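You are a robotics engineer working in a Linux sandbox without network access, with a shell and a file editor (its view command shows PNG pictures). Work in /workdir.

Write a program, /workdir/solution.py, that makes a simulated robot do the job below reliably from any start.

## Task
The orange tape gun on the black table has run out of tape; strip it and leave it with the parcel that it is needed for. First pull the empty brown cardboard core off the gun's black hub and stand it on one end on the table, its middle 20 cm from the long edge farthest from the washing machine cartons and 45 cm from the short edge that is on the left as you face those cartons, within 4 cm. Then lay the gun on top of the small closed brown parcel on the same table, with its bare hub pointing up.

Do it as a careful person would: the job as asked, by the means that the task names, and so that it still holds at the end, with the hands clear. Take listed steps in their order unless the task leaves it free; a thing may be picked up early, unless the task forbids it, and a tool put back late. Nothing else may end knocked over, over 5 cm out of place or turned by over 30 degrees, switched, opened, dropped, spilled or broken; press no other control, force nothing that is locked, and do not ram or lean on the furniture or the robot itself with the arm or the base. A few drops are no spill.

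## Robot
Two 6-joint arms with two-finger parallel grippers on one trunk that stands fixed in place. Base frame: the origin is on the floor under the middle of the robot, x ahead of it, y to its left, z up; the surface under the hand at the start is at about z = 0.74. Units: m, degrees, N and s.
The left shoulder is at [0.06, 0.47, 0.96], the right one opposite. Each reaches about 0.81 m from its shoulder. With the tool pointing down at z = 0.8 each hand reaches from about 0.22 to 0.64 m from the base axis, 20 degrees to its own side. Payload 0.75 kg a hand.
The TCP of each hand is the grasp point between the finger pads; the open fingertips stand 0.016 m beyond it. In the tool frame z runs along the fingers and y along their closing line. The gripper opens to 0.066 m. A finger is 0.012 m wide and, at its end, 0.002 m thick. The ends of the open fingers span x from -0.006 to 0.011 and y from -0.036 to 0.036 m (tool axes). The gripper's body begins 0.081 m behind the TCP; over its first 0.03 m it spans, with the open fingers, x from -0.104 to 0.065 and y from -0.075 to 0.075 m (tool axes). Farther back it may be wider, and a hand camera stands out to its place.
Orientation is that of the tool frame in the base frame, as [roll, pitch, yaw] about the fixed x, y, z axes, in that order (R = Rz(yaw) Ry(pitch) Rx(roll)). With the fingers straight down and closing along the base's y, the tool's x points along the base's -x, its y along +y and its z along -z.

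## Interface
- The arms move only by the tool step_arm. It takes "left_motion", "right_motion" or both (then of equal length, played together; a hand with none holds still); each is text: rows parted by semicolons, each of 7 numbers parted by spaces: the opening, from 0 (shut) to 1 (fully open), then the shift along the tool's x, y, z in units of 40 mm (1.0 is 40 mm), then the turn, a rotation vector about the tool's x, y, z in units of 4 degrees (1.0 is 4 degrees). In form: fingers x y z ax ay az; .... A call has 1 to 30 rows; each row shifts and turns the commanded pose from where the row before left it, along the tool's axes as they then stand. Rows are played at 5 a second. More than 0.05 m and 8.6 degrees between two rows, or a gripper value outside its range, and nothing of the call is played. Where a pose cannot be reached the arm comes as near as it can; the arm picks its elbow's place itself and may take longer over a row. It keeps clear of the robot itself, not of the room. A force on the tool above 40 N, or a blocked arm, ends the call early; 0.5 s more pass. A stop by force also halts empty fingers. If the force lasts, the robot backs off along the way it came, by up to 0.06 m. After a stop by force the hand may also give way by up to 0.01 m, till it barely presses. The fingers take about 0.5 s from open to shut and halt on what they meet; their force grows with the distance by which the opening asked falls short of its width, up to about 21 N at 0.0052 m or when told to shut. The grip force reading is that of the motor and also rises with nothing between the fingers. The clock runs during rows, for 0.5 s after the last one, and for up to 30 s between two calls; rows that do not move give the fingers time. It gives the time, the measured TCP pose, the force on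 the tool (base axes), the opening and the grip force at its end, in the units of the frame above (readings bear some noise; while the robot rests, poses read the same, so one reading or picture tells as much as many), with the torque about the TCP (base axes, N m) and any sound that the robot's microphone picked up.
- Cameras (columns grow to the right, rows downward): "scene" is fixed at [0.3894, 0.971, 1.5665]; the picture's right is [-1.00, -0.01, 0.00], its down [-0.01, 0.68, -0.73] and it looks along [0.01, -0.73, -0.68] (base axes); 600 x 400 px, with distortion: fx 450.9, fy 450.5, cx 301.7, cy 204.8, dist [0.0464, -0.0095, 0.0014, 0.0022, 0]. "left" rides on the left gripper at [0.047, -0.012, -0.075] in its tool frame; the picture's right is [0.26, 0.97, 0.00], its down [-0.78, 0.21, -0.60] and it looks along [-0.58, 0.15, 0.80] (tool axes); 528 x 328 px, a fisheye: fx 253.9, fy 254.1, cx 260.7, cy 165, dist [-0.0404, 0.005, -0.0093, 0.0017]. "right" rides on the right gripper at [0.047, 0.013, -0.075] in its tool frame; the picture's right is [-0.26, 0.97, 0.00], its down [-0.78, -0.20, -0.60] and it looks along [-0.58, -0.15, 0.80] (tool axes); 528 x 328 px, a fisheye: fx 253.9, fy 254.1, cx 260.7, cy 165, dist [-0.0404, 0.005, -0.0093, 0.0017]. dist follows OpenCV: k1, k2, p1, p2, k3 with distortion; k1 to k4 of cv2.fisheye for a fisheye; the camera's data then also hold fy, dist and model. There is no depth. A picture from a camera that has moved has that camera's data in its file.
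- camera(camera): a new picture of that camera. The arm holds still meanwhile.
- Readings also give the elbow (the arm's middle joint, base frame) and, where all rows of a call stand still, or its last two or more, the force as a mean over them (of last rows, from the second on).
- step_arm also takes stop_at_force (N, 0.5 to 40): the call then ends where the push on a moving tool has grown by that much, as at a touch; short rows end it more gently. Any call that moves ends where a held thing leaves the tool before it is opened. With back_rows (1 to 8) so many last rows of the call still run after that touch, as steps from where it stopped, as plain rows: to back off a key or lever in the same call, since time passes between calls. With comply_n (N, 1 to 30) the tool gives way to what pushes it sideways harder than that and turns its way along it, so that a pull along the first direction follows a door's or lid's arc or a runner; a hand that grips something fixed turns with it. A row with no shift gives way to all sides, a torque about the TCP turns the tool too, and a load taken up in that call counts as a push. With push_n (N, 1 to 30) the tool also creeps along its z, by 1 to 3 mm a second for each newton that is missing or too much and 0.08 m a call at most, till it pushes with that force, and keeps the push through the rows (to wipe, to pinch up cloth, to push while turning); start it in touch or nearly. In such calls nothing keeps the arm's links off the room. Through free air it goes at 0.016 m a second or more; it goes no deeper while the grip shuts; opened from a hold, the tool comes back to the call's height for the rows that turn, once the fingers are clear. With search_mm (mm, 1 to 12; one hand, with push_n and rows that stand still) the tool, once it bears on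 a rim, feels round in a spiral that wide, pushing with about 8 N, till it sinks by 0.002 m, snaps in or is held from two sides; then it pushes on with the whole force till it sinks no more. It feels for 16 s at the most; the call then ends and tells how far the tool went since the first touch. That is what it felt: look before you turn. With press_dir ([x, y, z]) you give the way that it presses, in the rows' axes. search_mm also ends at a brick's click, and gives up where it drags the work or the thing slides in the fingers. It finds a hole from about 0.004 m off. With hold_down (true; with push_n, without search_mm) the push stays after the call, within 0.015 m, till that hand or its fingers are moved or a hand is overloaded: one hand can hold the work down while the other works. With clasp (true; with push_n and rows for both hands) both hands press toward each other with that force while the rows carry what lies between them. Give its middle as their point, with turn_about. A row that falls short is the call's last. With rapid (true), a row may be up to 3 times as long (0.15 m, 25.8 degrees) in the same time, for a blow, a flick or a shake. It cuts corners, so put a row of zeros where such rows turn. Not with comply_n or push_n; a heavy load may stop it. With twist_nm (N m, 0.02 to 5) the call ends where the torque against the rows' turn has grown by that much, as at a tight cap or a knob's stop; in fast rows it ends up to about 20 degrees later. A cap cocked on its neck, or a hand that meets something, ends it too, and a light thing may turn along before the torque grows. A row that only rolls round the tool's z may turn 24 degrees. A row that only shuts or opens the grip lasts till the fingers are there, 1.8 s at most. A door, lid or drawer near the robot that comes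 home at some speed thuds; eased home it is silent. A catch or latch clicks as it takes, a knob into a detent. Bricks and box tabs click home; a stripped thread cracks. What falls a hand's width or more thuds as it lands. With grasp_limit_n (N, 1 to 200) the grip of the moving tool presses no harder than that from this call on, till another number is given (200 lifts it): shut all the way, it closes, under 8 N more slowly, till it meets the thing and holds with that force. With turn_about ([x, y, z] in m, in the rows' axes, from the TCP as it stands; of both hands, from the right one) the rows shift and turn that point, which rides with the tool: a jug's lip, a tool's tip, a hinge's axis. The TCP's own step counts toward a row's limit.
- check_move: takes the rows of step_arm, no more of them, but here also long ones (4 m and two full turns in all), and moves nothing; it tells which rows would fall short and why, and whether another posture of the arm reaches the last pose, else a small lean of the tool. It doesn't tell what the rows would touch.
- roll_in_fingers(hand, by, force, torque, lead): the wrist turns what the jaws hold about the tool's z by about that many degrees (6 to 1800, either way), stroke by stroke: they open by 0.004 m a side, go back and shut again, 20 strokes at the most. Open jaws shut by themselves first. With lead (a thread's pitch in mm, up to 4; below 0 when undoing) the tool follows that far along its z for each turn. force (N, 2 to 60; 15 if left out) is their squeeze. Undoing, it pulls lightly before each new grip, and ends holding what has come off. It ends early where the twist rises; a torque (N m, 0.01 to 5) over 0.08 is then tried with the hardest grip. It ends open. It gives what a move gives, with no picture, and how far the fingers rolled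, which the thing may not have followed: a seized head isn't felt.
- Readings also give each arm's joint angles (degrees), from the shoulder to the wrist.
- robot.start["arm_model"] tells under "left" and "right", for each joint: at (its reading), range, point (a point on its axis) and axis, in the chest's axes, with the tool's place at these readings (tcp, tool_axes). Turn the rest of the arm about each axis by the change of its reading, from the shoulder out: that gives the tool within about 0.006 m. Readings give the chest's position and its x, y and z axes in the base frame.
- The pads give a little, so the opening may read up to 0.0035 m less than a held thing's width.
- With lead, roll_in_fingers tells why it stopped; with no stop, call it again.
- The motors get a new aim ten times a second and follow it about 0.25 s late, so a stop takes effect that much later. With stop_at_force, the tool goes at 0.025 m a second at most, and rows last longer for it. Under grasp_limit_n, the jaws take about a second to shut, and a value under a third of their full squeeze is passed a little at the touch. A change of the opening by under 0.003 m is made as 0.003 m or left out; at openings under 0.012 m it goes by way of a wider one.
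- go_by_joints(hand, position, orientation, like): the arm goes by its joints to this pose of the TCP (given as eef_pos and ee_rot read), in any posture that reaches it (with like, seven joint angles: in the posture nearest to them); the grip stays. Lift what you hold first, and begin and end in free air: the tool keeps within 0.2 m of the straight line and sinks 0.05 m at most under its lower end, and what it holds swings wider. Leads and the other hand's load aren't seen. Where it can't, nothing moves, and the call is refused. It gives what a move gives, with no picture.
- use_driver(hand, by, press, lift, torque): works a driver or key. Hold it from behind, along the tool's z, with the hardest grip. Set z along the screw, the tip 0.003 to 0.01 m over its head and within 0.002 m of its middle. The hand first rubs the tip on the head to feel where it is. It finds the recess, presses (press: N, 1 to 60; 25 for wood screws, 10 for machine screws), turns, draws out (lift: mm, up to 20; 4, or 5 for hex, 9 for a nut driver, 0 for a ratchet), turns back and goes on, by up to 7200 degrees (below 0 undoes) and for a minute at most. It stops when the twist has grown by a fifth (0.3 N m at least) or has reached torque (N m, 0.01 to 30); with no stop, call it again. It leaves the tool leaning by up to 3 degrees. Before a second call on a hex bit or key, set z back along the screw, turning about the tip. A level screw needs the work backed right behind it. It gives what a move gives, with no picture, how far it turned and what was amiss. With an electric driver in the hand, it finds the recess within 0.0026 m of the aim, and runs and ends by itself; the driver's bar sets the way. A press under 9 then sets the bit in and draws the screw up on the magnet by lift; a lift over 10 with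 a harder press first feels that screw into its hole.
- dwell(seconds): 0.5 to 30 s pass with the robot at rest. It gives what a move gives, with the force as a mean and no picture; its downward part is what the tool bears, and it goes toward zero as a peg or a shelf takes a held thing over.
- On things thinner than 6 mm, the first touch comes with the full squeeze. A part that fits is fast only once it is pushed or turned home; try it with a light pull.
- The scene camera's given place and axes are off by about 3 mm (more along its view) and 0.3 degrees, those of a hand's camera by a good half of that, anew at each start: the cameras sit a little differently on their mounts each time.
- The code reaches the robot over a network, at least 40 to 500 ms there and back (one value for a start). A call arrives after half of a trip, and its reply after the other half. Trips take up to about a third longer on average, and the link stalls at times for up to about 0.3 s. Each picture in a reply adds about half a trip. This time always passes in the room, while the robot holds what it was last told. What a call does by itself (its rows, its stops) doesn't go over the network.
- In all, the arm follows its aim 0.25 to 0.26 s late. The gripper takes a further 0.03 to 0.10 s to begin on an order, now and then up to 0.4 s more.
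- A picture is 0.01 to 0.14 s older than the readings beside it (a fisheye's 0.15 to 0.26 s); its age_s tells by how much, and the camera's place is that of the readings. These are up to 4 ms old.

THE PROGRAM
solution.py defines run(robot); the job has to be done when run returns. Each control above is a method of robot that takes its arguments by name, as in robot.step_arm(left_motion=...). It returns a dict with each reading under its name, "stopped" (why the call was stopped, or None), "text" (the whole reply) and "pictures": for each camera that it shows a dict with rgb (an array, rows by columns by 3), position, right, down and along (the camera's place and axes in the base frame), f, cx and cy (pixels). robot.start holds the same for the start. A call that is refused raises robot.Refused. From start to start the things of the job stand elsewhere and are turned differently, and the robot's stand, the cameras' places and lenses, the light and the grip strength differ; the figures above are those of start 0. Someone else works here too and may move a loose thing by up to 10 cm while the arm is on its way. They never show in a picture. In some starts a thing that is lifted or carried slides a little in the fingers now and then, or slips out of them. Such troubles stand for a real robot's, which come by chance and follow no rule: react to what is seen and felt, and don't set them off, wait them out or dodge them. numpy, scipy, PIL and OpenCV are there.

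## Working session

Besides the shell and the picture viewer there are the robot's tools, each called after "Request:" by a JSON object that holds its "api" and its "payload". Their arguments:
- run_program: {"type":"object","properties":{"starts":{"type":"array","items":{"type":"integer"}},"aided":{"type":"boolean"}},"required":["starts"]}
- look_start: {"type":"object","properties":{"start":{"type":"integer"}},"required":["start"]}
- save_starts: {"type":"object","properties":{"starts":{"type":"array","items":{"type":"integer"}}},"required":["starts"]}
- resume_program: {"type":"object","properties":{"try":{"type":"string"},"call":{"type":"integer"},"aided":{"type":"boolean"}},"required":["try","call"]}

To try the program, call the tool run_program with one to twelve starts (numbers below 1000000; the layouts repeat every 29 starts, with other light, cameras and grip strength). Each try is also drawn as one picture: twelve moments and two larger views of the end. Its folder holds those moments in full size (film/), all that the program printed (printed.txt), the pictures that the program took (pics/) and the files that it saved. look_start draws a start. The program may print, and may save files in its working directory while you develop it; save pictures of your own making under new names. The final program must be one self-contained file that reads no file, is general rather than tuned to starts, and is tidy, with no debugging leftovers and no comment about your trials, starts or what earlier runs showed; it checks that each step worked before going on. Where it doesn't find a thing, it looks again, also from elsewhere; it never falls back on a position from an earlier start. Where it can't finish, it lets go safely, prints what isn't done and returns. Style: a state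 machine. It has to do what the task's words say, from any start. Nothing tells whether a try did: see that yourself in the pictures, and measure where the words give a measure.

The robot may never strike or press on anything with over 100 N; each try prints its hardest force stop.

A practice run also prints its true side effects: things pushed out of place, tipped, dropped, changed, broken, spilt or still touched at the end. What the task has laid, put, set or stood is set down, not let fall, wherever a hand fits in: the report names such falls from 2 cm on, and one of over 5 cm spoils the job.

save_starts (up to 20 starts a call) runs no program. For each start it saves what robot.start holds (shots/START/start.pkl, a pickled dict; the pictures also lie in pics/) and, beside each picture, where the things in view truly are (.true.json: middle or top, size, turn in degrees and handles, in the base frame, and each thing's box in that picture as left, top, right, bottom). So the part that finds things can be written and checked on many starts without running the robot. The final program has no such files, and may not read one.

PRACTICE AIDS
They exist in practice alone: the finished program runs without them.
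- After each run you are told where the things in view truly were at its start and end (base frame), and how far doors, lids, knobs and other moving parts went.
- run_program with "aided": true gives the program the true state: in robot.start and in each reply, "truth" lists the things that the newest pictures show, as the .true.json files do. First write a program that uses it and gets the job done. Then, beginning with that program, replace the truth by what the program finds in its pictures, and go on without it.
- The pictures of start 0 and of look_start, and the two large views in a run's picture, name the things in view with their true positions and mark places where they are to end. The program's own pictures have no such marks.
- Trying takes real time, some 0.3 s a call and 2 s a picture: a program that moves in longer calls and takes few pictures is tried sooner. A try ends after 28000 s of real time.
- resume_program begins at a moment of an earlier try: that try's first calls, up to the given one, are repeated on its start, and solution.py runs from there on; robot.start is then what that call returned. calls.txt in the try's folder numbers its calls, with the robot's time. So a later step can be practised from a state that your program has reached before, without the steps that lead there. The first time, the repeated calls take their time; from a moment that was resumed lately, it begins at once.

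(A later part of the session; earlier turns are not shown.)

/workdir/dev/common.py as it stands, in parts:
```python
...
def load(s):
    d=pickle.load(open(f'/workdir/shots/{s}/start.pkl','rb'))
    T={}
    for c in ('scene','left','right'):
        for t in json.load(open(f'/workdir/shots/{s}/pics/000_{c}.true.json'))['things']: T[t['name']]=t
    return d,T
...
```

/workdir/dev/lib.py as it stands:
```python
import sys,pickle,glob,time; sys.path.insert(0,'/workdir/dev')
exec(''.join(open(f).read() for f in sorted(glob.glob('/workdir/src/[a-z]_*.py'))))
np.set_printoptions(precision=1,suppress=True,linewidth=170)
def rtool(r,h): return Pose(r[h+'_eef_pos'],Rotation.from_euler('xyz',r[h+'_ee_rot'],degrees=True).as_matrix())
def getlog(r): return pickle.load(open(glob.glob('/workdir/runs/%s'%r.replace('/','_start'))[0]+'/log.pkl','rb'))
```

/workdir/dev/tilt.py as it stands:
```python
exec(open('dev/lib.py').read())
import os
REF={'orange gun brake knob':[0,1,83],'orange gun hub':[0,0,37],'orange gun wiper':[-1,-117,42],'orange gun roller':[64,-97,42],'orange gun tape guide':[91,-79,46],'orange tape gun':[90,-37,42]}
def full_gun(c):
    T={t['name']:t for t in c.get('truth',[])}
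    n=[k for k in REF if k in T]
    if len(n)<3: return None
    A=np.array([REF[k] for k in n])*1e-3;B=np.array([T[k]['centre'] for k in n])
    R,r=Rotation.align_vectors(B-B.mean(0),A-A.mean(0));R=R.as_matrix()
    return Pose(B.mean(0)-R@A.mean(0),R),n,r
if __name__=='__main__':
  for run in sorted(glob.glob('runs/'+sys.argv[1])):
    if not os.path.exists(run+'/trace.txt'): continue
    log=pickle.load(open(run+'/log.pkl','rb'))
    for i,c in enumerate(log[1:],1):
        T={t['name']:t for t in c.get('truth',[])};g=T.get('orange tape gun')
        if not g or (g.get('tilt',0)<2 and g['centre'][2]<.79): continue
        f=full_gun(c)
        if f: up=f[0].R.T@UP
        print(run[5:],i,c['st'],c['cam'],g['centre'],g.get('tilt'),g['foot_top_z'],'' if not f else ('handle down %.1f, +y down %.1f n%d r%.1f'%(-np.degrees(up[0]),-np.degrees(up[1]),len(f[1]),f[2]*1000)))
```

```bash
cd /workdir; cut -c1-200 runs/016_start5/trace.txt; head -50 runs/016_start6/trace.txt | cut -c1-200
```

```text
== survey t0 call 0 shift [0. 0. 0.]
  pic 1 scene t9 ('core', [0.447, -0.077, 0.783], 60.0, 0) ('gun', [0.537, -0.116, 0.782], -90.0, 0) ('parcel', [0.726, 0.201, 0.8], -16.0, 0)
      locate table [559.1  59.2 740. ] yaw -0 tilt 0.0 m0.75 s0.29 c1.18 ok
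      locate parcel [729.1 204.8 740. ] yaw 163 tilt 0.0 m0.94 s0.79 c1.07 ok
      locate roll [ 469.2 -310.7  740. ] yaw -0 tilt 0.0 m1.00 s1.00 c0.97 ok
      locate gun [942.9 234.1 860. ] yaw -144 tilt 0.0 m0.25 s0.22 c0.06 BAD
      locate gun* [738.1 -27.3 886.6] yaw 94 tilt 0.0 m0.29 s0.24 c0.07 BAD
      locate gun [449.1 -76.4 740. ] yaw -0 tilt 0.0 m0.98 s0.87 c0.98 ok
      locate gun* [430.4 -97.7 766.6] yaw 11 tilt 0.0 m0.54 s0.49 c0.76 BAD
== choose t9 call 3 shift [0. 0. 0.]
     spot_risk 36.05
     plan_spot 0.44 [350.   0. 740.] 0
   cpu 10.7
== pick_gun t9 call 3 shift [0. 0. 0.]
  pic 2 right t32 ('core', [0.447, -0.077, 0.783], 60.0, 0) ('gun', [0.537, -0.116, 0.782], -90.0, 0) ('parcel', [0.726, 0.201, 0.8], -16.0, 0)
      locate gun [448.9 -69.4 748. ] yaw -3 tilt 2.7 m0.96 s0.60 c0.34 ok
      locate gun* [448.9 -69.4 748. ] yaw -3 tilt 16.0 m0.96 s0.60 c0.33 BAD
  pic 3 scene t32 ('core', [0.447, -0.077, 0.783], 60.0, 0) ('gun', [0.537, -0.116, 0.782], -90.0, 0) ('parcel', [0.726, 0.201, 0.8], -16.0, 0)
      locate parcel [730.3 202.1 744.6] yaw 163 tilt 0.0 m0.93 s0.75 c0.99 ok
      locate roll [ 470.3 -313.6  744.6] yaw 0 tilt 0.0 m1.00 s1.00 c0.98 ok
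  pic 4 right t35 ('core', [0.447, -0.077, 0.783], 60.0, 0) ('gun', [0.537, -0.116, 0.782], -90.0, 0) ('parcel', [0.726, 0.201, 0.8], -16.0, 0)
      track gun [453.6 -75.6 743.4] yaw -4 tilt 0.3 m0.89 s0.50 c0.00 ok
     lower right [ 0.6 -0.5  0.9] F [-21.5 -11.1   2.5] q [ 27.  51.  62.  35.  59. -81.]
     set_opening right (0,) w 0.0127 [ 538.9 -111.8  819.7] F [-12.6  -5.8   4. ]
     hold right 0.0127 [ 538.9 -111.8  819.7] F [-12.6  -5.8   4. ]
     hold right 0.0127 [ 534.8 -115.4  821.6] F [  0.3   0.4 -14.6]
== shift_gun t43 call 15 shift [ 1.  -2.9  4.6]
   STOP 44.8 stopped in row 7 (right hand): the force on the tool passed its limit at 40 N (the readings are from after the stop); the commanded pose is now the me
   SETBACK stopped in row 7 (right hand): the force on the tool passed its limit at 40 N (the readings are from after the stop); the commanded pose is now the measured one
== recover t45 call 16 shift [ 1.  -2.9  4.6]
== shift_gun t45 call 16 shift [ 1.  -2.9  4.6]
     hold right 0.0126 [435.9 -37.2 819. ] F [ 21.1  16.7 -12.1]
     lower right [ 1.4 -0.1 -0.1] F [-17.3 -14.6  -1.2] q [ 40.  46.  72.  36.  50. -77.]
     set_opening right (0.022,) w 0.0225 [451.3 -28.  822.2] F [-12.7 -10.1   0.6]
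     set_opening right (0.034,) w 0.0337 [427.7 -31.  824.2] F [ 9.6  9.1 -7.1]
== survey t61 call 25 shift [ 1.  -2.9  4.6]
  pic 5 scene t66 ('core', [0.338, -0.006, 0.782], 65.0, 0) ('gun', [0.43, -0.037, 0.782], -85.0, 0) ('parcel', [0.726, 0.201, 0.8], -16.0, 0)
      locate parcel [730.2 201.9 744.6] yaw 163 tilt 0.0 m0.94 s0.79 c1.07 ok
      locate roll [ 470.2 -313.6  744.6] yaw 0 tilt 0.0 m1.00 s1.00 c0.97 ok
      locate gun [895.2 298.7 864.6] yaw -96 tilt 0.0 m0.22 s0.18 c0.06 BAD
      locate gun* [692.1 -17.8 891.2] yaw 92 tilt 0.0 m0.29 s0.24 c0.07 BAD
      locate gun [340.4  -7.  744.6] yaw 5 tilt 0.0 m0.96 s0.83 c0.75 ok
      locate gun* [323.3 -30.3 771.2] yaw 16 tilt 0.0 m0.55 s0.49 c0.62 ok
== choose t66 call 27 shift [ 1.  -2.9  4.6]
     spot_risk 0.30
== pin_gun t66 call 27 shift [ 1.  -2.9  4.6]
     plan_pull 0.06
  pic 6 left t73 ('core', [0.338, -0.006, 0.782], 65.0, 0) ('gun', [0.43, -0.037, 0.782], -85.0, 0) ('parcel', [0.726, 0.201, 0.8], -16.0, 0)
      locate gun [331.  -15.2 739.9] yaw 2 tilt 1.9 m0.89 s0.53 c0.47 ok
      locate gun* [331.  -15.1 740. ] yaw 2 tilt 15.9 m0.89 s0.54 c0.43 BAD
  pic 7 scene t73 ('core', [0.338, -0.006, 0.782], 65.0, 0) ('gun', [0.43, -0.037, 0.782], -85.0, 0) ('parcel', [0.726, 0.201, 0.8], -16.0, 0)
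      locate parcel [721.6 193.8 739.3] yaw 163 tilt 0.0 m0.94 s0.79 c1.08 ok
      locate roll [ 461.6 -321.8  739.3] yaw 0 tilt 0.0 m1.00 s1.00 c0.98 ok
  pic 8 right t79 ('core', [0.338, -0.006, 0.782], 65.0, 0) ('gun', [0.43, -0.037, 0.782], -85.0, 0) ('parcel', [0.726, 0.201, 0.8], -16.0, 0)
      locate gun [350.1 -10.3 741.1] yaw 0 tilt 1.1 m0.91 s0.80 c0.87 ok
      locate gun* [343.8 -12.8 743.7] yaw 6 tilt 8.9 m0.40 s0.36 c0.58 BAD
  pic 9 right t82 ('core', [0.338, -0.006, 0.782], 65.0, 0) ('gun', [0.43, -0.037, 0.782], -85.0, 0) ('parcel', [0.726, 0.201, 0.8], -16.0, 0)
      track gun [352.3  -6.9 742. ] yaw -0 tilt 0.1 m0.75 s0.24 c0.00 ok
     lower right [-0.1 -0.4 -0.6] F [-6.7 -4.8  8.6] q [ 37.  26. 105.  52.  38. -46.]
     press_down right (15,) w 0.0 [ 390.  -102.6  844.1] F [-4.5 -6.5 19.7]
== pinch_core t88 call 37 shift [ -7.6 -11.   -0.7]
  pic 10 left t88 ('core', [0.341, -0.001, 0.782], 65.0, 0) ('gun', [0.433, -0.033, 0.782], -85.0, 0) ('parcel', [0.726, 0.201, 0.8], -16.0, 0)
      locate gun [337.3  -3.2 740.5] yaw 3 tilt 0.1 m0.87 s0.51 c0.54 ok
      locate gun* [332.8   3.4 749.1] yaw -6 tilt 8.9 m0.38 s0.22 c0.41 BAD
  pic 11 left t93 ('core', [0.341, -0.001, 0.782], 65.0, 0) ('gun', [0.434, -0.032, 0.782], -85.0, 0) ('parcel', [0.726, 0.201, 0.8], -16.0, 0)
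      track core [338.   -3.2 748. ] yaw 3 tilt 0.1 m0.93 s0.63 c0.00 ok
     lower left [-1.2  0.   0.6] F [-0.2 -2.3 10.1] q [-61.  39.  75.  -2.  64.  72.]
     set_opening left (0,) w 0.0032 [305.1  20.2 827.1] F [-7.1 11.4  6.3]
     hold left 0.0032 [305.1  20.2 827.1] F [-7.1 11.4  6.3]
== pull_core t98 call 45 shift [ -7.6 -11.   -0.7]
     hold left 0.0032 [305.5  20.1 832.5] F [  0.7  -2.  -12.7]
     hold left 0.0032 [306.2  19.5 847.3] F [  7.4 -14.4  -9.6]
     hold left 0.0032 [305.6  20.4 860.3] F [  6.4  -8.8 -10.5]
     hold left 0.0032 [305.2  20.8 874.2] F [  2.5  -3.1 -12.8]
     hold left 0.0032 [305.   20.8 892.2] F [ 0.8 -0.3 -9.2]
     hold left 0.0032 [304.6  20.1 907.7] F [ 2.7 -4.  -7.2]
     hold left 0.0032 [306.   20.1 922.9] F [ 0.4  0.8 -8.7]
     hold left 0.0032 [304.2  20.3 926.7] F [ 3.3 -5.7 -6.7]
     set_opening right (0,) w 0.0 [ 390.8 -101.1  844.1] F [-3.9 -3.6 20.8]
== stand_core t110 call 55 shift [ -7.6 -11.   -0.7]
     plan_core_place 0.00
     plan_stand 0.02
  pic 12 scene t123 ('core', [0.346, 0.201, 0.797], 79.0, 1) ('gun', [0.433, -0.03, 0.782], -84.0, 0) ('parcel', [0.726, 0.201, 0.8], -16.0, 0)
      locate parcel [721.6 193.8 739.3] yaw 163 tilt 0.0 m0.94 s0.78 c1.08 ok
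      locate roll [ 461.6 -321.8  739.3] yaw 0 tilt 0.0 m1.00 s1.00 c0.98 ok
     hold left 0.0031 [307.5 212.4 831.4] F [ 1.5 -1.7  7.1]
     lower left [ 0.5 -1.6  2.7] F [-6.1  7.  18.4] q [-45.  17. 118.  -3.  45.  72.]
     set_opening left (0.024,) w 0.0241 [308.8 210.7 820.7] F [ 2.9 -2.   0.6]
== survey t131 call 64 shift [ -7.6 -11.   -0.7]
  pic 13 scene t135 ('core', [0.348, 0.2, 0.776], 79.0, 0) ('gun', [0.433, -0.03, 0.782], -84.0, 0) ('parcel', [0.726, 0.201, 0.8], -16.0, 0)
      locate parcel [721.6 193.8 739.3] yaw 163 tilt 0.0 m0.94 s0.78 c1.07 ok
      locate roll [ 461.6 -321.8  739.3] yaw 0 tilt 0.0 m1.00 s1.00 c0.97 ok
      locate gun [934.6 130.4 859.3] yaw 176 tilt 0.0 m0.27 s0.23 c0.05 BAD
      locate gun* [937.6 195.9 885.9] yaw -162 tilt 0.0 m0.23 s0.19 c0.05 BAD
      locate gun [334.7  -9.8 739.3] yaw 6 tilt 0.0 m0.98 s0.78 c0.70 ok
      locate gun* [330.9 -28.  765.9] yaw 17 tilt 0.0 m0.61 s0.51 c0.53 ok
      locate core [342.8 193.7 739.3] yaw 0 tilt 0.0 m0.98 s0.78 c0.66 ok
      locate core* [333.3 160.7 781.6] yaw 80 tilt 0.0 m0.00 s0.00 c0.49 BAD
   cpu 4.0
== choose t135 call 66 shift [ -7.6 -11.   -0.7]
     spot_risk 0.24
== lift_gun t135 call 66 shift [ -7.6 -11.   -0.7]
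     plan_lift 0.24
  pic 14 left t144 ('core', [0.348, 0.2, 0.776], 79.0, 0) ('gun', [0.433, -0.03, 0.782], -84.0, 0) ('parcel', [0.726, 0.201, 0.8], -16.0, 0)
      locate gun [353.5   1.7 737.4] yaw 5 tilt 2.8 m0.89 s0.46 c0.47 ok
      locate gun* [353.4   1.7 737.5] yaw 5 tilt 19.6 m0.90 s0.46 c0.28 BAD
  pic 15 scene t144 ('core', [0.348, 0.2, 0.776], 79.0, 0) ('gun', [0.433, -0.03, 0.782], -84.0, 0) ('parcel', [0.726, 0.201, 0.8], -16.0, 0)
      locate parcel [733.5 204.1 740.6] yaw 163 tilt 0.0 m0.94 s0.79 c1.08 ok
      locate roll [ 473.5 -311.4  740.6] yaw 0 tilt 0.0 m1.00 s1.00 c0.98 ok
      locate core [354.5 204.7 740.6] yaw 0 tilt 0.0 m0.85 s0.51 c0.45 ok
  pic 16 left t146 ('core', [0.348, 0.2, 0.776], 79.0, 0) ('gun', [0.433, -0.03, 0.782], -84.0, 0) ('parcel', [0.726, 0.201, 0.8], -16.0, 0)
      track gun [342.1   3.7 743. ] yaw 5 tilt 0.9 m0.69 s0.33 c0.00 ok
     lower left [-0.2  0.1  0.7] F [ 6.4 -5.7  4.8] q [-45.  43.  86. -69.  24.  93.]
     set_opening left (0,) w 0.0127 [430.6 -14.5 815.8] F [ 2.2 -1.   4.8]
     hold left 0.0127 [430.6 -14.5 815.8] F [ 2.2 -1.   4.8]
     hold left 0.0127 [423.8 -11.  820.4] F [ 13.2 -14.1 -17. ]
== lay_gun t155 call 78 shift [ 4.3 -0.8  0.6]
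     plan_lay 0.16
  pic 17 scene t166 ('core', [0.348, 0.2, 0.776], 79.0, 0) ('gun', [0.723, 0.225, 0.943], -8.0, 30) ('parcel', [0.728, 0.203, 0.8], -17.0, 0)
      locate parcel [735.8 206.3 740.6] yaw 163 tilt 0.0 m0.80 s0.67 c0.69 ok
      locate roll [ 473.5 -311.4  740.6] yaw 0 tilt 0.0 m1.00 s1.00 c0.98 ok
      locate core [354.5 204.5 740.6] yaw 0 tilt 0.0 m0.72 s0.72 c0.43 ok
     hold left 0.012 [700.8 240.8 974. ] F [-25.5  11.1  -6.7]
     lower left [1.2 1.2 6.9] F [1.  2.9 5.5] q [-22.  42.  61.  20.  32. -29.]
     set_opening left (0.022,) w 0.0225 [703.3 250.3 941.6] F [-12.5   5.   -3.5]
     set_opening left (0.034,) w 0.0336 [698.4 226.1 940.4] F [11.  -5.2  3.5]
== check_gun t184 call 88 shift [ 4.3 -0.8  0.6]
     set_opening left (0.066,) w 0.0657 [676.1 227.5 994.3] F [ 21.7 -11.2  -0.5]
  pic 18 left t185 ('core', [0.348, 0.2, 0.776], 79.0, 0) ('gun', [0.733, 0.226, 0.902], -12.0, 0) ('parcel', [0.728, 0.203, 0.8], -17.0, 0)
      locate gun [669.4 150.1 860. ] yaw 76 tilt 1.2 m0.76 s0.53 c0.55 ok
      locate gun* [650.  147.3 868.6] yaw 75 tilt 12.6 m0.34 s0.23 c0.45 BAD
== survey t185 call 90 shift [ 4.3 -0.8  0.6]
  pic 19 scene t197 ('core', [0.348, 0.2, 0.776], 79.0, 0) ('gun', [0.733, 0.226, 0.902], -12.0, 0) ('parcel', [0.728, 0.203, 0.8], -17.0, 0)
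      locate parcel [735.1 205.4 740.6] yaw 163 tilt 0.0 m0.67 s0.56 c0.71 ok
      locate roll [ 473.5 -311.5  740.6] yaw 0 tilt 0.0 m1.00 s1.00 c0.96 ok
      locate gun [686.7 149.3 860.6] yaw 79 tilt 0.0 m0.87 s0.69 c0.75 ok
      locate gun* [670.5 138.9 887.2] yaw 67 tilt 0.0 m0.53 s0.40 c0.58 BAD
      locate gun [764.4 305.4 740.6] yaw 84 tilt 0.0 m0.71 s0.46 c0.50 ok
      locate gun* [749.5 293.4 767.2] yaw 72 tilt 0.0 m0.58 s0.36 c0.49 ok
      locate core [354.7 204.1 740.6] yaw 0 tilt 0.0 m0.85 s0.85 c0.68 ok
      locate core* [355.5 166.4 782.9] yaw 90 tilt 0.0 m0.00 s0.00 c0.49 BAD
== choose t197 call 93 shift [ 4.3 -0.8  0.6]
== finish t197 call 93 shift [ 4.3 -0.8  0.6]
  pic 20 scene t197 ('core', [0.348, 0.2, 0.776], 79.0, 0) ('gun', [0.733, 0.226, 0.902], -12.0, 0) ('parcel', [0.728, 0.203, 0.8], -17.0, 0)
      locate parcel [735.1 205.4 740.6] yaw 163 tilt 0.0 m0.67 s0.56 c0.71 ok
      locate roll [ 473.5 -311.5  740.6] yaw 0 tilt 0.0 m1.00 s1.00 c0.98 ok
      locate core [354.7 204.1 740.6] yaw 0 tilt 0.0 m0.85 s0.85 c0.69 ok
SEQ survey choose pick_gun shift_gun! recover shift_gun survey choose pin_gun pinch_core pull_core stand_core survey choose lift_gun lay_gun check_gun survey choose finish
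== survey t0 call 0 shift [0. 0. 0.]
  pic 1 scene t9 ('core', [0.397, -0.227, 0.783], 60.0, 0) ('gun', [0.487, -0.266, 0.782], -90.0, 0) ('parcel', [0.602, 0.019, 0.8], -12.0, 0)
      locate table [ 506.1 -109.7  740. ] yaw -0 tilt 0.0 m0.68 s0.34 c1.46 ok
      locate parcel [606.1   3.6 740. ] yaw 168 tilt 0.0 m0.97 s0.86 c0.84 ok
      locate roll [ 419.5 -472.9  740. ] yaw -0 tilt 0.0 m0.84 s0.84 c1.01 ok
      locate gun [609.7 -54.4 860. ] yaw -98 tilt 0.0 m0.20 s0.18 c0.08 BAD
      locate gun* [ 704.6 -102.8  886.6] yaw -131 tilt 0.0 m0.20 s0.20 c0.12 BAD
      locate gun [ 400.5 -240.8  740. ] yaw -0 tilt 0.0 m0.93 s0.83 c1.03 ok
      locate gun* [ 388.5 -254.3  766.6] yaw 7 tilt 0.0 m0.76 s0.75 c0.90 ok
== choose t9 call 3 shift [0. 0. 0.]
     spot_risk 37.82
     plan_spot 1.20 [250. -80. 740.] -15
== pick_gun t9 call 3 shift [0. 0. 0.]
  pic 2 right t21 ('core', [0.397, -0.227, 0.783], 60.0, 0) ('gun', [0.487, -0.266, 0.782], -90.0, 0) ('parcel', [0.602, 0.019, 0.8], -12.0, 0)
      locate gun [ 398.7 -241.3  736.7] yaw 3 tilt 3.1 m0.76 s0.41 c0.28 ok
      locate gun* [ 398.7 -241.3  736.7] yaw 3 tilt 17.7 m0.76 s0.41 c0.28 BAD
      locate gun [ 425.8 -211.8  752. ] yaw -5 tilt 2.5 m0.15 s0.07 c0.30 BAD
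      locate gun* [ 398.7 -241.3  736.7] yaw 3 tilt 17.7 m0.76 s0.41 c0.28 BAD
  pic 3 right t26 ('core', [0.397, -0.227, 0.783], 60.0, 0) ('gun', [0.487, -0.266, 0.782], -90.0, 0) ('parcel', [0.602, 0.019, 0.8], -12.0, 0)
      locate gun [ 398.8 -242.   735. ] yaw 3 tilt 3.4 m0.79 s0.45 c0.33 ok
      locate gun* [ 398.  -242.   735.6] yaw 3 tilt 16.9 m0.78 s0.45 c0.36 BAD
      locate gun [ 398.8 -242.   735. ] yaw 3 tilt 3.4 m0.79 s0.45 c0.33 ok
      locate gun* [ 398.  -242.   735.6] yaw 3 tilt 16.9 m0.78 s0.45 c0.36 BAD
   SETBACK the gun is not where it was
   cpu 8.4
== recover t26 call 7 shift [0. 0. 0.]
== clear_hands t26 call 7 shift [0. 0. 0.]
== survey t26 call 7 shift [0. 0. 0.]
  pic 4 scene t36 ('core', [0.397, -0.227, 0.783], 60.0, 0) ('gun', [0.487, -0.266, 0.782], -90.0, 0) ('parcel', [0.602, 0.019, 0.8], -12.0, 0)
      locate parcel [606.1   3.6 740. ] yaw 168 tilt 0.0 m0.97 s0.86 c0.84 ok
      locate roll [ 419.6 -473.   740. ] yaw -0 tilt 0.0 m0.84 s0.84 c1.02 ok
      locate gun [610.  -54.2 860. ] yaw -98 tilt 0.0 m0.22 s0.20 c0.09 BAD
      locate gun* [ 736.1 -111.5  886.6] yaw -140 tilt 0.0 m0.20 s0.19 c0.12 BAD
      locate gun [ 400.5 -240.8  740. ] yaw -0 tilt 0.0 m0.93 s0.82 c1.03 ok
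      locate gun* [ 388.6 -254.3  766.6] yaw 7 tilt 0.0 m0.76 s0.75 c0.90 ok
== choose t36 call 9 shift [0. 0. 0.]
     spot_risk 37.82
     plan_spot 1.19 [250. -80. 740.] -15
== pick_gun t36 call 9 shift [0. 0. 0.]
  pic 5 right t46 ('core', [0.397, -0.227, 0.783], 60.0, 0) ('gun', [0.487, -0.266, 0.782], -90.0, 0) ('parcel', [0.602, 0.019, 0.8], -12.0, 0)
      locate gun [ 406.6 -242.9  744.9] yaw 2 tilt 12.1 m0.32 s0.17 c0.26 BAD
      locate gun* [ 399.6 -241.8  734.8] yaw 3 tilt 17.6 m0.75 s0.42 c0.29 BAD
      locate gun [ 385.3 -234.8  742.3] yaw 13 tilt 9.4 m0.18 s0.13 c0.28 BAD
      locate gun* [ 399.6 -241.8  734.8] yaw 3 tilt 17.6 m0.75 s0.42 c0.29 BAD
  pic 6 right t51 ('core', [0.397, -0.227, 0.783], 60.0, 0) ('gun', [0.487, -0.266, 0.782], -90.0, 0) ('parcel', [0.602, 0.019, 0.8], -12.0, 0)
      locate gun [ 399.2 -242.1  734.8] yaw 3 tilt 3.5 m0.77 s0.44 c0.34 ok
      locate gun* [ 398.8 -242.   735.1] yaw 3 tilt 17.2 m0.77 s0.45 c0.39 BAD
      locate gun [ 399.2 -242.1  734.8] yaw 3 tilt 3.5 m0.77 s0.44 c0.34 ok
      locate gun* [ 398.8 -242.   735.1] yaw 3 tilt 17.2 m0.77 s0.45 c0.39 BAD
   SETBACK the gun is not where it was
```

```bash
cd /workdir; grep -n "lift_gun" runs/016_start18/trace.txt | head -1; sed -n '/== lift_gun/,$p' runs/016_start18/trace.txt | cut -c1-200 | grep -v "locate\|== recover"; python3 dev/tilt.py '016_*'; tail -n 45 runs/016_start18/calls.txt | cut -c1-150 | head -30
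```

```text
126:== lift_gun t168 call 70 shift [ 8.2 13.5 -0.9]
== lift_gun t168 call 70 shift [ 8.2 13.5 -0.9]
     plan_lift 0.55
  pic 17 left t182 ('core', [0.358, 0.045, 0.776], 44.0, 0) ('gun', [0.342, -0.133, 0.782], -100.0, 0) ('parcel', [0.627, 0.033, 0.8], -113.0, 0)
  pic 18 scene t182 ('core', [0.358, 0.045, 0.776], 44.0, 0) ('gun', [0.342, -0.133, 0.782], -100.0, 0) ('parcel', [0.627, 0.033, 0.8], -113.0, 0)
  pic 19 left t187 ('core', [0.358, 0.045, 0.776], 44.0, 0) ('gun', [0.342, -0.133, 0.782], -100.0, 0) ('parcel', [0.627, 0.033, 0.8], -113.0, 0)
      track gun [256.9 -74.1 738.2] yaw -13 tilt 1.4 m0.62 s0.34 c0.00 ok
     lower left [-1.7  0.5 -0.3] F [-6.9 11.8  7.5] q [-57.  52.  69. -55.  34.  80.]
     set_opening left (0,) w 0.0126 [ 335.  -119.6  809.5] F [-0.5  4.4  6.7]
     hold left 0.0126 [ 335.  -119.6  809.5] F [-0.5  4.4  6.7]
     hold left 0.0126 [ 330.  -116.   811.3] F [  2.2  -3.5 -14.7]
== lay_gun t198 call 82 shift [ 2.6 15.3 -5.4]
     plan_lay 0.17
  pic 20 scene t215 ('core', [0.358, 0.045, 0.776], 44.0, 0) ('gun', [0.63, 0.069, 0.946], -26.0, 6) ('parcel', [0.627, 0.033, 0.8], -113.0, 0)
  pic 21 scene t215 ('core', [0.358, 0.045, 0.776], 44.0, 0) ('gun', [0.631, 0.069, 0.946], -26.0, 7) ('parcel', [0.627, 0.033, 0.8], -113.0, 0)
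     plan_lay 0.10
  pic 22 scene t222 ('core', [0.358, 0.045, 0.776], 44.0, 0) ('gun', [0.675, 0.152, 0.927], -18.0, 6) ('parcel', [0.627, 0.033, 0.8], -113.0, 0)
     hold left 0.0126 [663.6 155.9 955.4] F [ 0.1 -1.7  0.3]
     lower left [ 1.6 -2.   3.2] F [ 9.1 -7.7  4.3] q [-30.  43.  61.  21.  31. -30.]
     set_opening left (0.022,) w 0.0227 [668.7 164.6 930.2] F [-7.3  4.6 -2.6]
     set_opening left (0.034,) w 0.0335 [666.2 146.8 941. ] F [ 9.3 -6.7  3.1]
== check_gun t239 call 95 shift [ 2.6 15.3 -5.4]
     set_opening left (0.066,) w 0.0655 [640.3 147.8 993.3] F [-6.8  3.8 -3. ]
  pic 23 left t241 ('core', [0.358, 0.045, 0.776], 44.0, 0) ('gun', [0.688, 0.147, 0.902], -21.0, 0) ('parcel', [0.627, 0.033, 0.8], -113.0, 0)
== survey t241 call 97 shift [ 2.6 15.3 -5.4]
  pic 24 scene t253 ('core', [0.358, 0.045, 0.776], 44.0, 0) ('gun', [0.688, 0.147, 0.902], -21.0, 0) ('parcel', [0.627, 0.033, 0.8], -113.0, 0)
   cpu 4.1
== choose t253 call 100 shift [ 2.6 15.3 -5.4]
== lift_gun t253 call 100 shift [ 2.6 15.3 -5.4]
     plan_lift 0.22
  pic 25 left t265 ('core', [0.358, 0.045, 0.776], 44.0, 0) ('gun', [0.688, 0.147, 0.902], -21.0, 0) ('parcel', [0.627, 0.033, 0.8], -113.0, 0)
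  pic 26 scene t265 ('core', [0.358, 0.045, 0.776], 44.0, 0) ('gun', [0.688, 0.147, 0.902], -21.0, 0) ('parcel', [0.627, 0.033, 0.8], -113.0, 0)
  pic 27 left t270 ('core', [0.358, 0.045, 0.776], 44.0, 0) ('gun', [0.688, 0.147, 0.902], -21.0, 0) ('parcel', [0.627, 0.033, 0.8], -113.0, 0)
      track gun [622.   75.4 857.6] yaw 69 tilt 0.0 m0.66 s0.33 c0.00 ok
     lower left [-0.3 -0.8  0.5] F [ 2.9 -1.8  5.9] q [-32.  45.  59.  30.  29. -36.]
     set_opening left (0,) w 0.0126 [676.8 148.3 930.1] F [-2.   0.5  5. ]
     hold left 0.0126 [676.8 148.3 930.1] F [-2.   0.5  5. ]
     hold left 0.0126 [673.2 149.7 931.6] F [  1.8   0.6 -13.4]
== lay_gun t278 call 111 shift [ 2.   4.2 -1.9]
     plan_lay 0.15
   STOP 280.8 stopped in row 7 (left hand): the force on the tool passed its limit at 40 N (the readings are from after the stop); the commanded pose is now the mea
   SETBACK stopped in row 7 (left hand): the force on the tool passed its limit at 40 N (the readings are from after the stop); the commanded pose is now the measured one
== lay_gun t281 call 112 shift [ 2.   4.2 -1.9]
     plan_lay 0.15
   STOP 286.6 stopped in row 25 (left hand): the force on the tool passed its limit at 40 N (the readings are from after the stop); the commanded pose is now the me
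   SETBACK stopped in row 25 (left hand): the force on the tool passed its limit at 40 N (the readings are from after the stop); the commanded pose is now the measured one
== lay_gun t287 call 113 shift [ 2.   4.2 -1.9]
     plan_lay 0.15
   STOP 289.5 stopped in row 10 (left hand): the force on the tool passed its limit at 40 N (the readings are from after the stop); the commanded pose is now the me
   SETBACK stopped in row 10 (left hand): the force on the tool passed its limit at 40 N (the readings are from after the stop); the commanded pose is now the measured one
== lay_gun t290 call 114 shift [ 2.   4.2 -1.9]
     plan_lay 0.15
   STOP 291.1 stopped in row 4 (left hand): the force on the tool passed its limit at 40 N (the readings are from after the stop); the commanded pose is now the mea
   SETBACK stopped in row 4 (left hand): the force on the tool passed its limit at 40 N (the readings are from after the stop); the commanded pose is now the measured one
== lay_gun t291 call 115 shift [ 2.   4.2 -1.9]
     plan_lay 0.15
   STOP 293.9 stopped in row 10 (left hand): the force on the tool passed its limit at 40 N (the readings are from after the stop); the commanded pose is now the me
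   SETBACK stopped in row 10 (left hand): the force on the tool passed its limit at 40 N (the readings are from after the stop); the commanded pose is now the measured one
== lay_gun t294 call 116 shift [ 2.   4.2 -1.9]
     plan_lay 0.15
   STOP 296.3 stopped in row 8 (left hand): the force on the tool passed its limit at 40 N (the readings are from after the stop); the commanded pose is now the mea
   SETBACK stopped in row 8 (left hand): the force on the tool passed its limit at 40 N (the readings are from after the stop); the commanded pose is now the measured one
== lay_gun t296 call 117 shift [ 2.   4.2 -1.9]
     plan_lay 0.15
  pic 28 scene t299 ('core', [0.358, 0.045, 0.776], 44.0, 0) ('gun', [0.628, 0.055, 0.912], -29.0, 3) ('parcel', [0.627, 0.033, 0.8], -113.0, 0)
  pic 29 scene t299 ('core', [0.358, 0.045, 0.776], 44.0, 0) ('gun', [0.628, 0.055, 0.912], -29.0, 3) ('parcel', [0.627, 0.033, 0.8], -113.0, 0)
     plan_lay 0.09
   STOP 303.6 stopped in row 8 (left hand): the force on the tool passed its limit at 40 N (the readings are from after the stop); the commanded pose is now the mea
   SETBACK stopped in row 8 (left hand): the force on the tool passed its limit at 40 N (the readings are from after the stop); the commanded pose is now the measured one
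== lay_gun t304 call 121 shift [ 2.   4.2 -1.9]
     plan_lay 0.09
   STOP 306.6 stopped in row 11 (left hand): the force on the tool passed its limit at 40 N (the readings are from after the stop); the commanded pose is now the me
   SETBACK stopped in row 11 (left hand): the force on the tool passed its limit at 40 N (the readings are from after the stop); the commanded pose is now the measured one
== give_up t307 call 122 shift [ 2.   4.2 -1.9]
== clear_hands t309 call 124 shift [ 2.   4.2 -1.9]
     set_opening left (0.022,) w 0.0223 [635.6  96.6 932. ] F [-5.   2.8 -1.4]
SEQ survey choose pick_gun! recover clear_hands survey choose pick_gun shift_gun survey choose pin_gun pinch_core pull_core stand_core survey choose lift_gun lay_gun check_gun survey choose lift_gun l
016_start13 21 lay_gun scene [0.659, 0.143, 0.931] 12 [0.863, 0.998] handle down 11.4, +y down 1.5 n6 r1.3
016_start13 22 check_gun left [0.661, 0.132, 0.902] 0 [0.86, 0.944] handle down 0.1, +y down 0.1 n6 r1.5
016_start13 23 survey scene [0.661, 0.132, 0.902] 0 [0.86, 0.944] 
016_start13 24 finish scene [0.661, 0.132, 0.902] 0 [0.86, 0.944] 
016_start18 20 lay_gun scene [0.63, 0.069, 0.946] 6 [0.888, 1.004] handle down 6.5, +y down 2.1 n6 r1.5
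016_start18 21 lay_gun scene [0.631, 0.069, 0.946] 7 [0.888, 1.004] handle down 6.5, +y down 2.0 n6 r1.4
016_start18 22 lay_gun scene [0.675, 0.152, 0.927] 6 [0.872, 0.982] handle down 5.6, +y down 0.6 n6 r1.8
016_start18 23 check_gun left [0.688, 0.147, 0.902] 0 [0.859, 0.944] handle down 0.2, +y down -0.1 n6 r1.2
016_start18 24 survey scene [0.688, 0.147, 0.902] 0 [0.859, 0.944] handle down -0.4, +y down -1.1 n3 r0.3
016_start18 25 lift_gun left [0.688, 0.147, 0.902] 0 [0.859, 0.944] handle down 0.2, +y down -0.1 n6 r1.2
016_start18 26 lift_gun scene [0.688, 0.147, 0.902] 0 [0.859, 0.944] handle down 0.2, +y down -0.1 n6 r1.2
016_start18 27 lift_gun left [0.688, 0.147, 0.902] 0 [0.859, 0.944] handle down 0.2, +y down -0.1 n6 r1.2
016_start18 28 lay_gun scene [0.628, 0.055, 0.912] 3 [0.862, 0.963] handle down 3.0, +y down -1.2 n6 r1.0
016_start18 29 lay_gun scene [0.628, 0.055, 0.912] 3 [0.862, 0.963] handle down 3.3, +y down -0.9 n6 r1.1
016_start5 17 lay_gun scene [0.723, 0.225, 0.943] 30 [0.833, 1.053] handle down 23.6, +y down 16.8 n6 r1.6
016_start5 18 check_gun left [0.733, 0.226, 0.902] 0 [0.86, 0.944] handle down 0.1, +y down 0.2 n6 r1.4
016_start5 19 survey scene [0.733, 0.226, 0.902] 0 [0.86, 0.944] 
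016_start5 20 finish scene [0.733, 0.226, 0.902] 0 [0.86, 0.944] 
84 212.3 s step_arm
85 214.8 s step_arm
86 215.2 s camera
87 216.2 s camera
88 221.9 s step_arm
89 222.2 s camera
90 224.9 s step_arm
91 226.2 s step_arm
92 228.1 s step_arm
93 230.1 s step_arm
94 232.8 s step_arm
95 239.3 s step_arm
96 241.2 s step_arm
97 241.6 s camera
98 250.5 s step_arm
99 252.6 s step_arm
100 252.9 s camera
101 263.9 s step_arm
102 265.1 s step_arm
103 265.6 s camera
104 268.0 s camera
105 270.2 s step_arm
106 270.5 s camera
107 272.4 s step_arm
108 273.7 s step_arm
109 275.5 s step_arm
110 277.0 s step_arm
111 278.5 s step_arm
112 280.8 s step_arm
113 286.6 s step_arm
```

View /workdir/runs/016_start18/film.png

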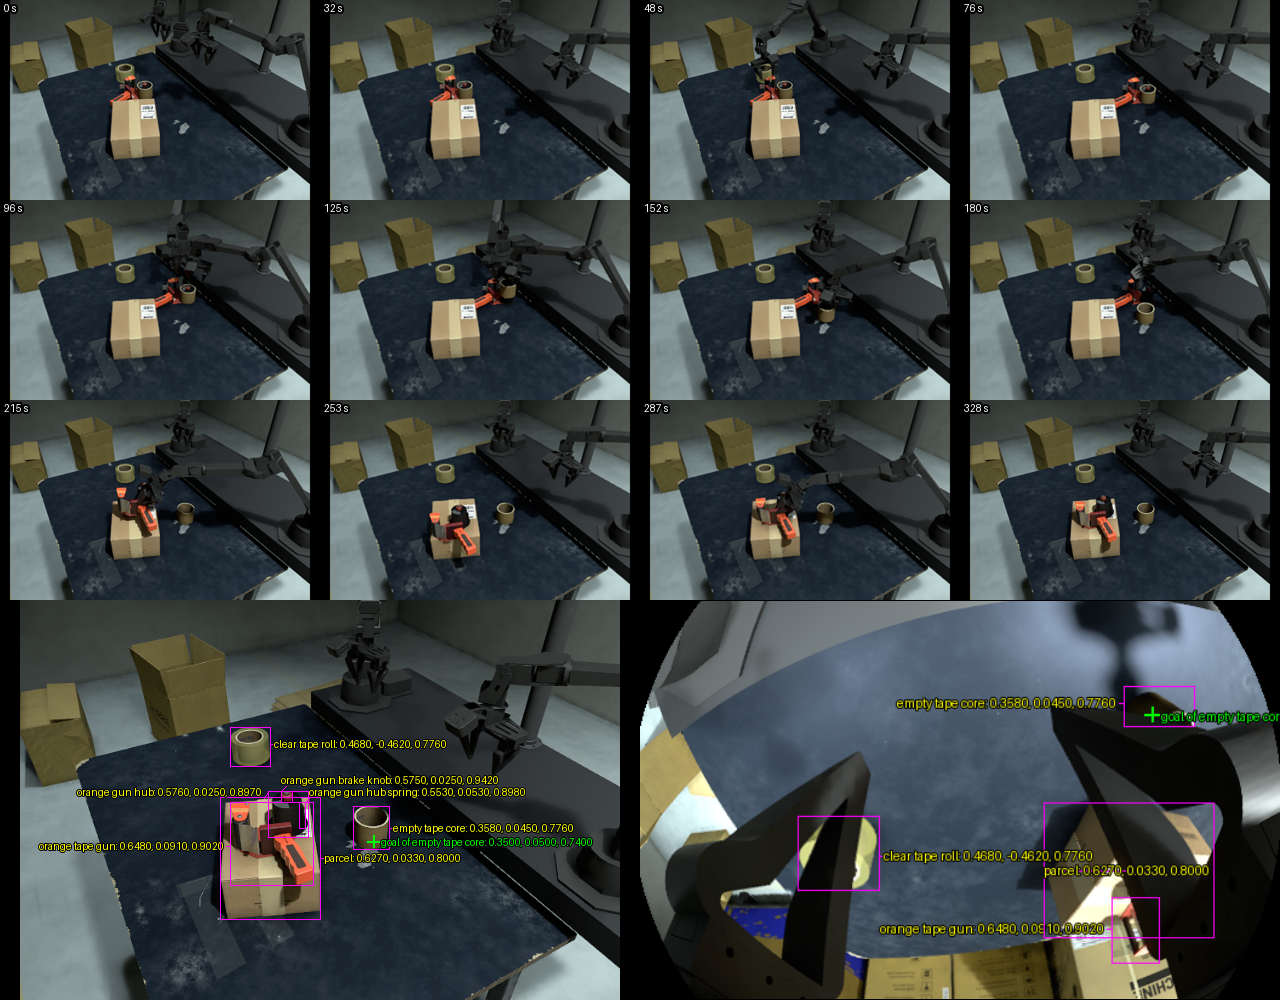

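```bash
cd /workdir; grep -A3 "pic 2[0124] scene\|pic 2[89] scene" runs/016_start18/trace.txt | cut -c1-130 | grep -v roll; ls runs/016_start5/film; python3 - <<'E'
import pickle,cv2,numpy as np
ims=[]
for r,i in(('016_start5',17),('016_start18',20),('016_start18',22),('016_start18',28)):
    c=pickle.load(open('runs/%s/log.pkl'%r,'rb'))[i]['pictures']['scene']['rgb'][:,:,::-1]
    ims.append(cv2.resize(c[80:360,100:460],None,fx=2,fy=2,interpolation=cv2.INTER_CUBIC))
cv2.imwrite('dev/z.png',np.vstack([np.hstack(ims[:2]),np.hstack(ims[2:])]))
E
```

```text
  pic 20 scene t215 ('core', [0.358, 0.045, 0.776], 44.0, 0) ('gun', [0.63, 0.069, 0.946], -26.0, 6) ('parcel', [0.627, 0.033, 0.8
      locate parcel [666.4 133.  734.6] yaw 67 tilt 0.0 m0.55 s0.46 c0.70 ok
      locate core [354.4  50.3 734.6] yaw -0 tilt 0.0 m0.86 s0.86 c0.59 ok
  pic 21 scene t215 ('core', [0.358, 0.045, 0.776], 44.0, 0) ('gun', [0.631, 0.069, 0.946], -26.0, 7) ('parcel', [0.627, 0.033, 0.
      locate parcel [666.4 133.1 734.6] yaw 67 tilt 0.0 m0.55 s0.45 c0.71 ok
      locate core [354.4  50.3 734.6] yaw -0 tilt 0.0 m0.86 s0.86 c0.59 ok
--
  pic 22 scene t222 ('core', [0.358, 0.045, 0.776], 44.0, 0) ('gun', [0.675, 0.152, 0.927], -18.0, 6) ('parcel', [0.627, 0.033, 0.
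      locate parcel [627.9  38.9 734.6] yaw 67 tilt 0.0 m0.59 s0.37 c0.40 ok
      locate core [355.2  50.4 734.6] yaw -0 tilt 0.0 m1.00 s1.00 c0.95 ok
--
  pic 24 scene t253 ('core', [0.358, 0.045, 0.776], 44.0, 0) ('gun', [0.688, 0.147, 0.902], -21.0, 0) ('parcel', [0.627, 0.033, 0.
      locate parcel [625.6  39.  734.6] yaw 67 tilt 0.0 m0.59 s0.49 c0.67 ok
      locate gun [623.8  85.5 854.6] yaw 70 tilt 0.0 m0.77 s0.61 c0.88 ok
--
  pic 28 scene t299 ('core', [0.358, 0.045, 0.776], 44.0, 0) ('gun', [0.628, 0.055, 0.912], -29.0, 3) ('parcel', [0.627, 0.033, 0.
      locate parcel [665.8 121.5 738.1] yaw 67 tilt 0.0 m0.52 s0.43 c0.78 ok
      locate core [354.1  39.3 738.1] yaw -0 tilt 0.0 m0.92 s0.92 c0.62 ok
  pic 29 scene t299 ('core', [0.358, 0.045, 0.776], 44.0, 0) ('gun', [0.628, 0.055, 0.912], -29.0, 3) ('parcel', [0.627, 0.033, 0.
      locate parcel [665.8 121.6 738.1] yaw 67 tilt 0.0 m0.52 s0.43 c0.76 ok
      locate core [354.1  39.3 738.1] yaw -0 tilt 0.0 m0.92 s0.92 c0.62 ok
00_0s.png
01_30s.png
02_45s.png
03_61s.png
04_74s.png
05_92s.png
06_110s.png
07_131s.png
08_144s.png
09_166s.png
10_197s.png
11_201s.png
```

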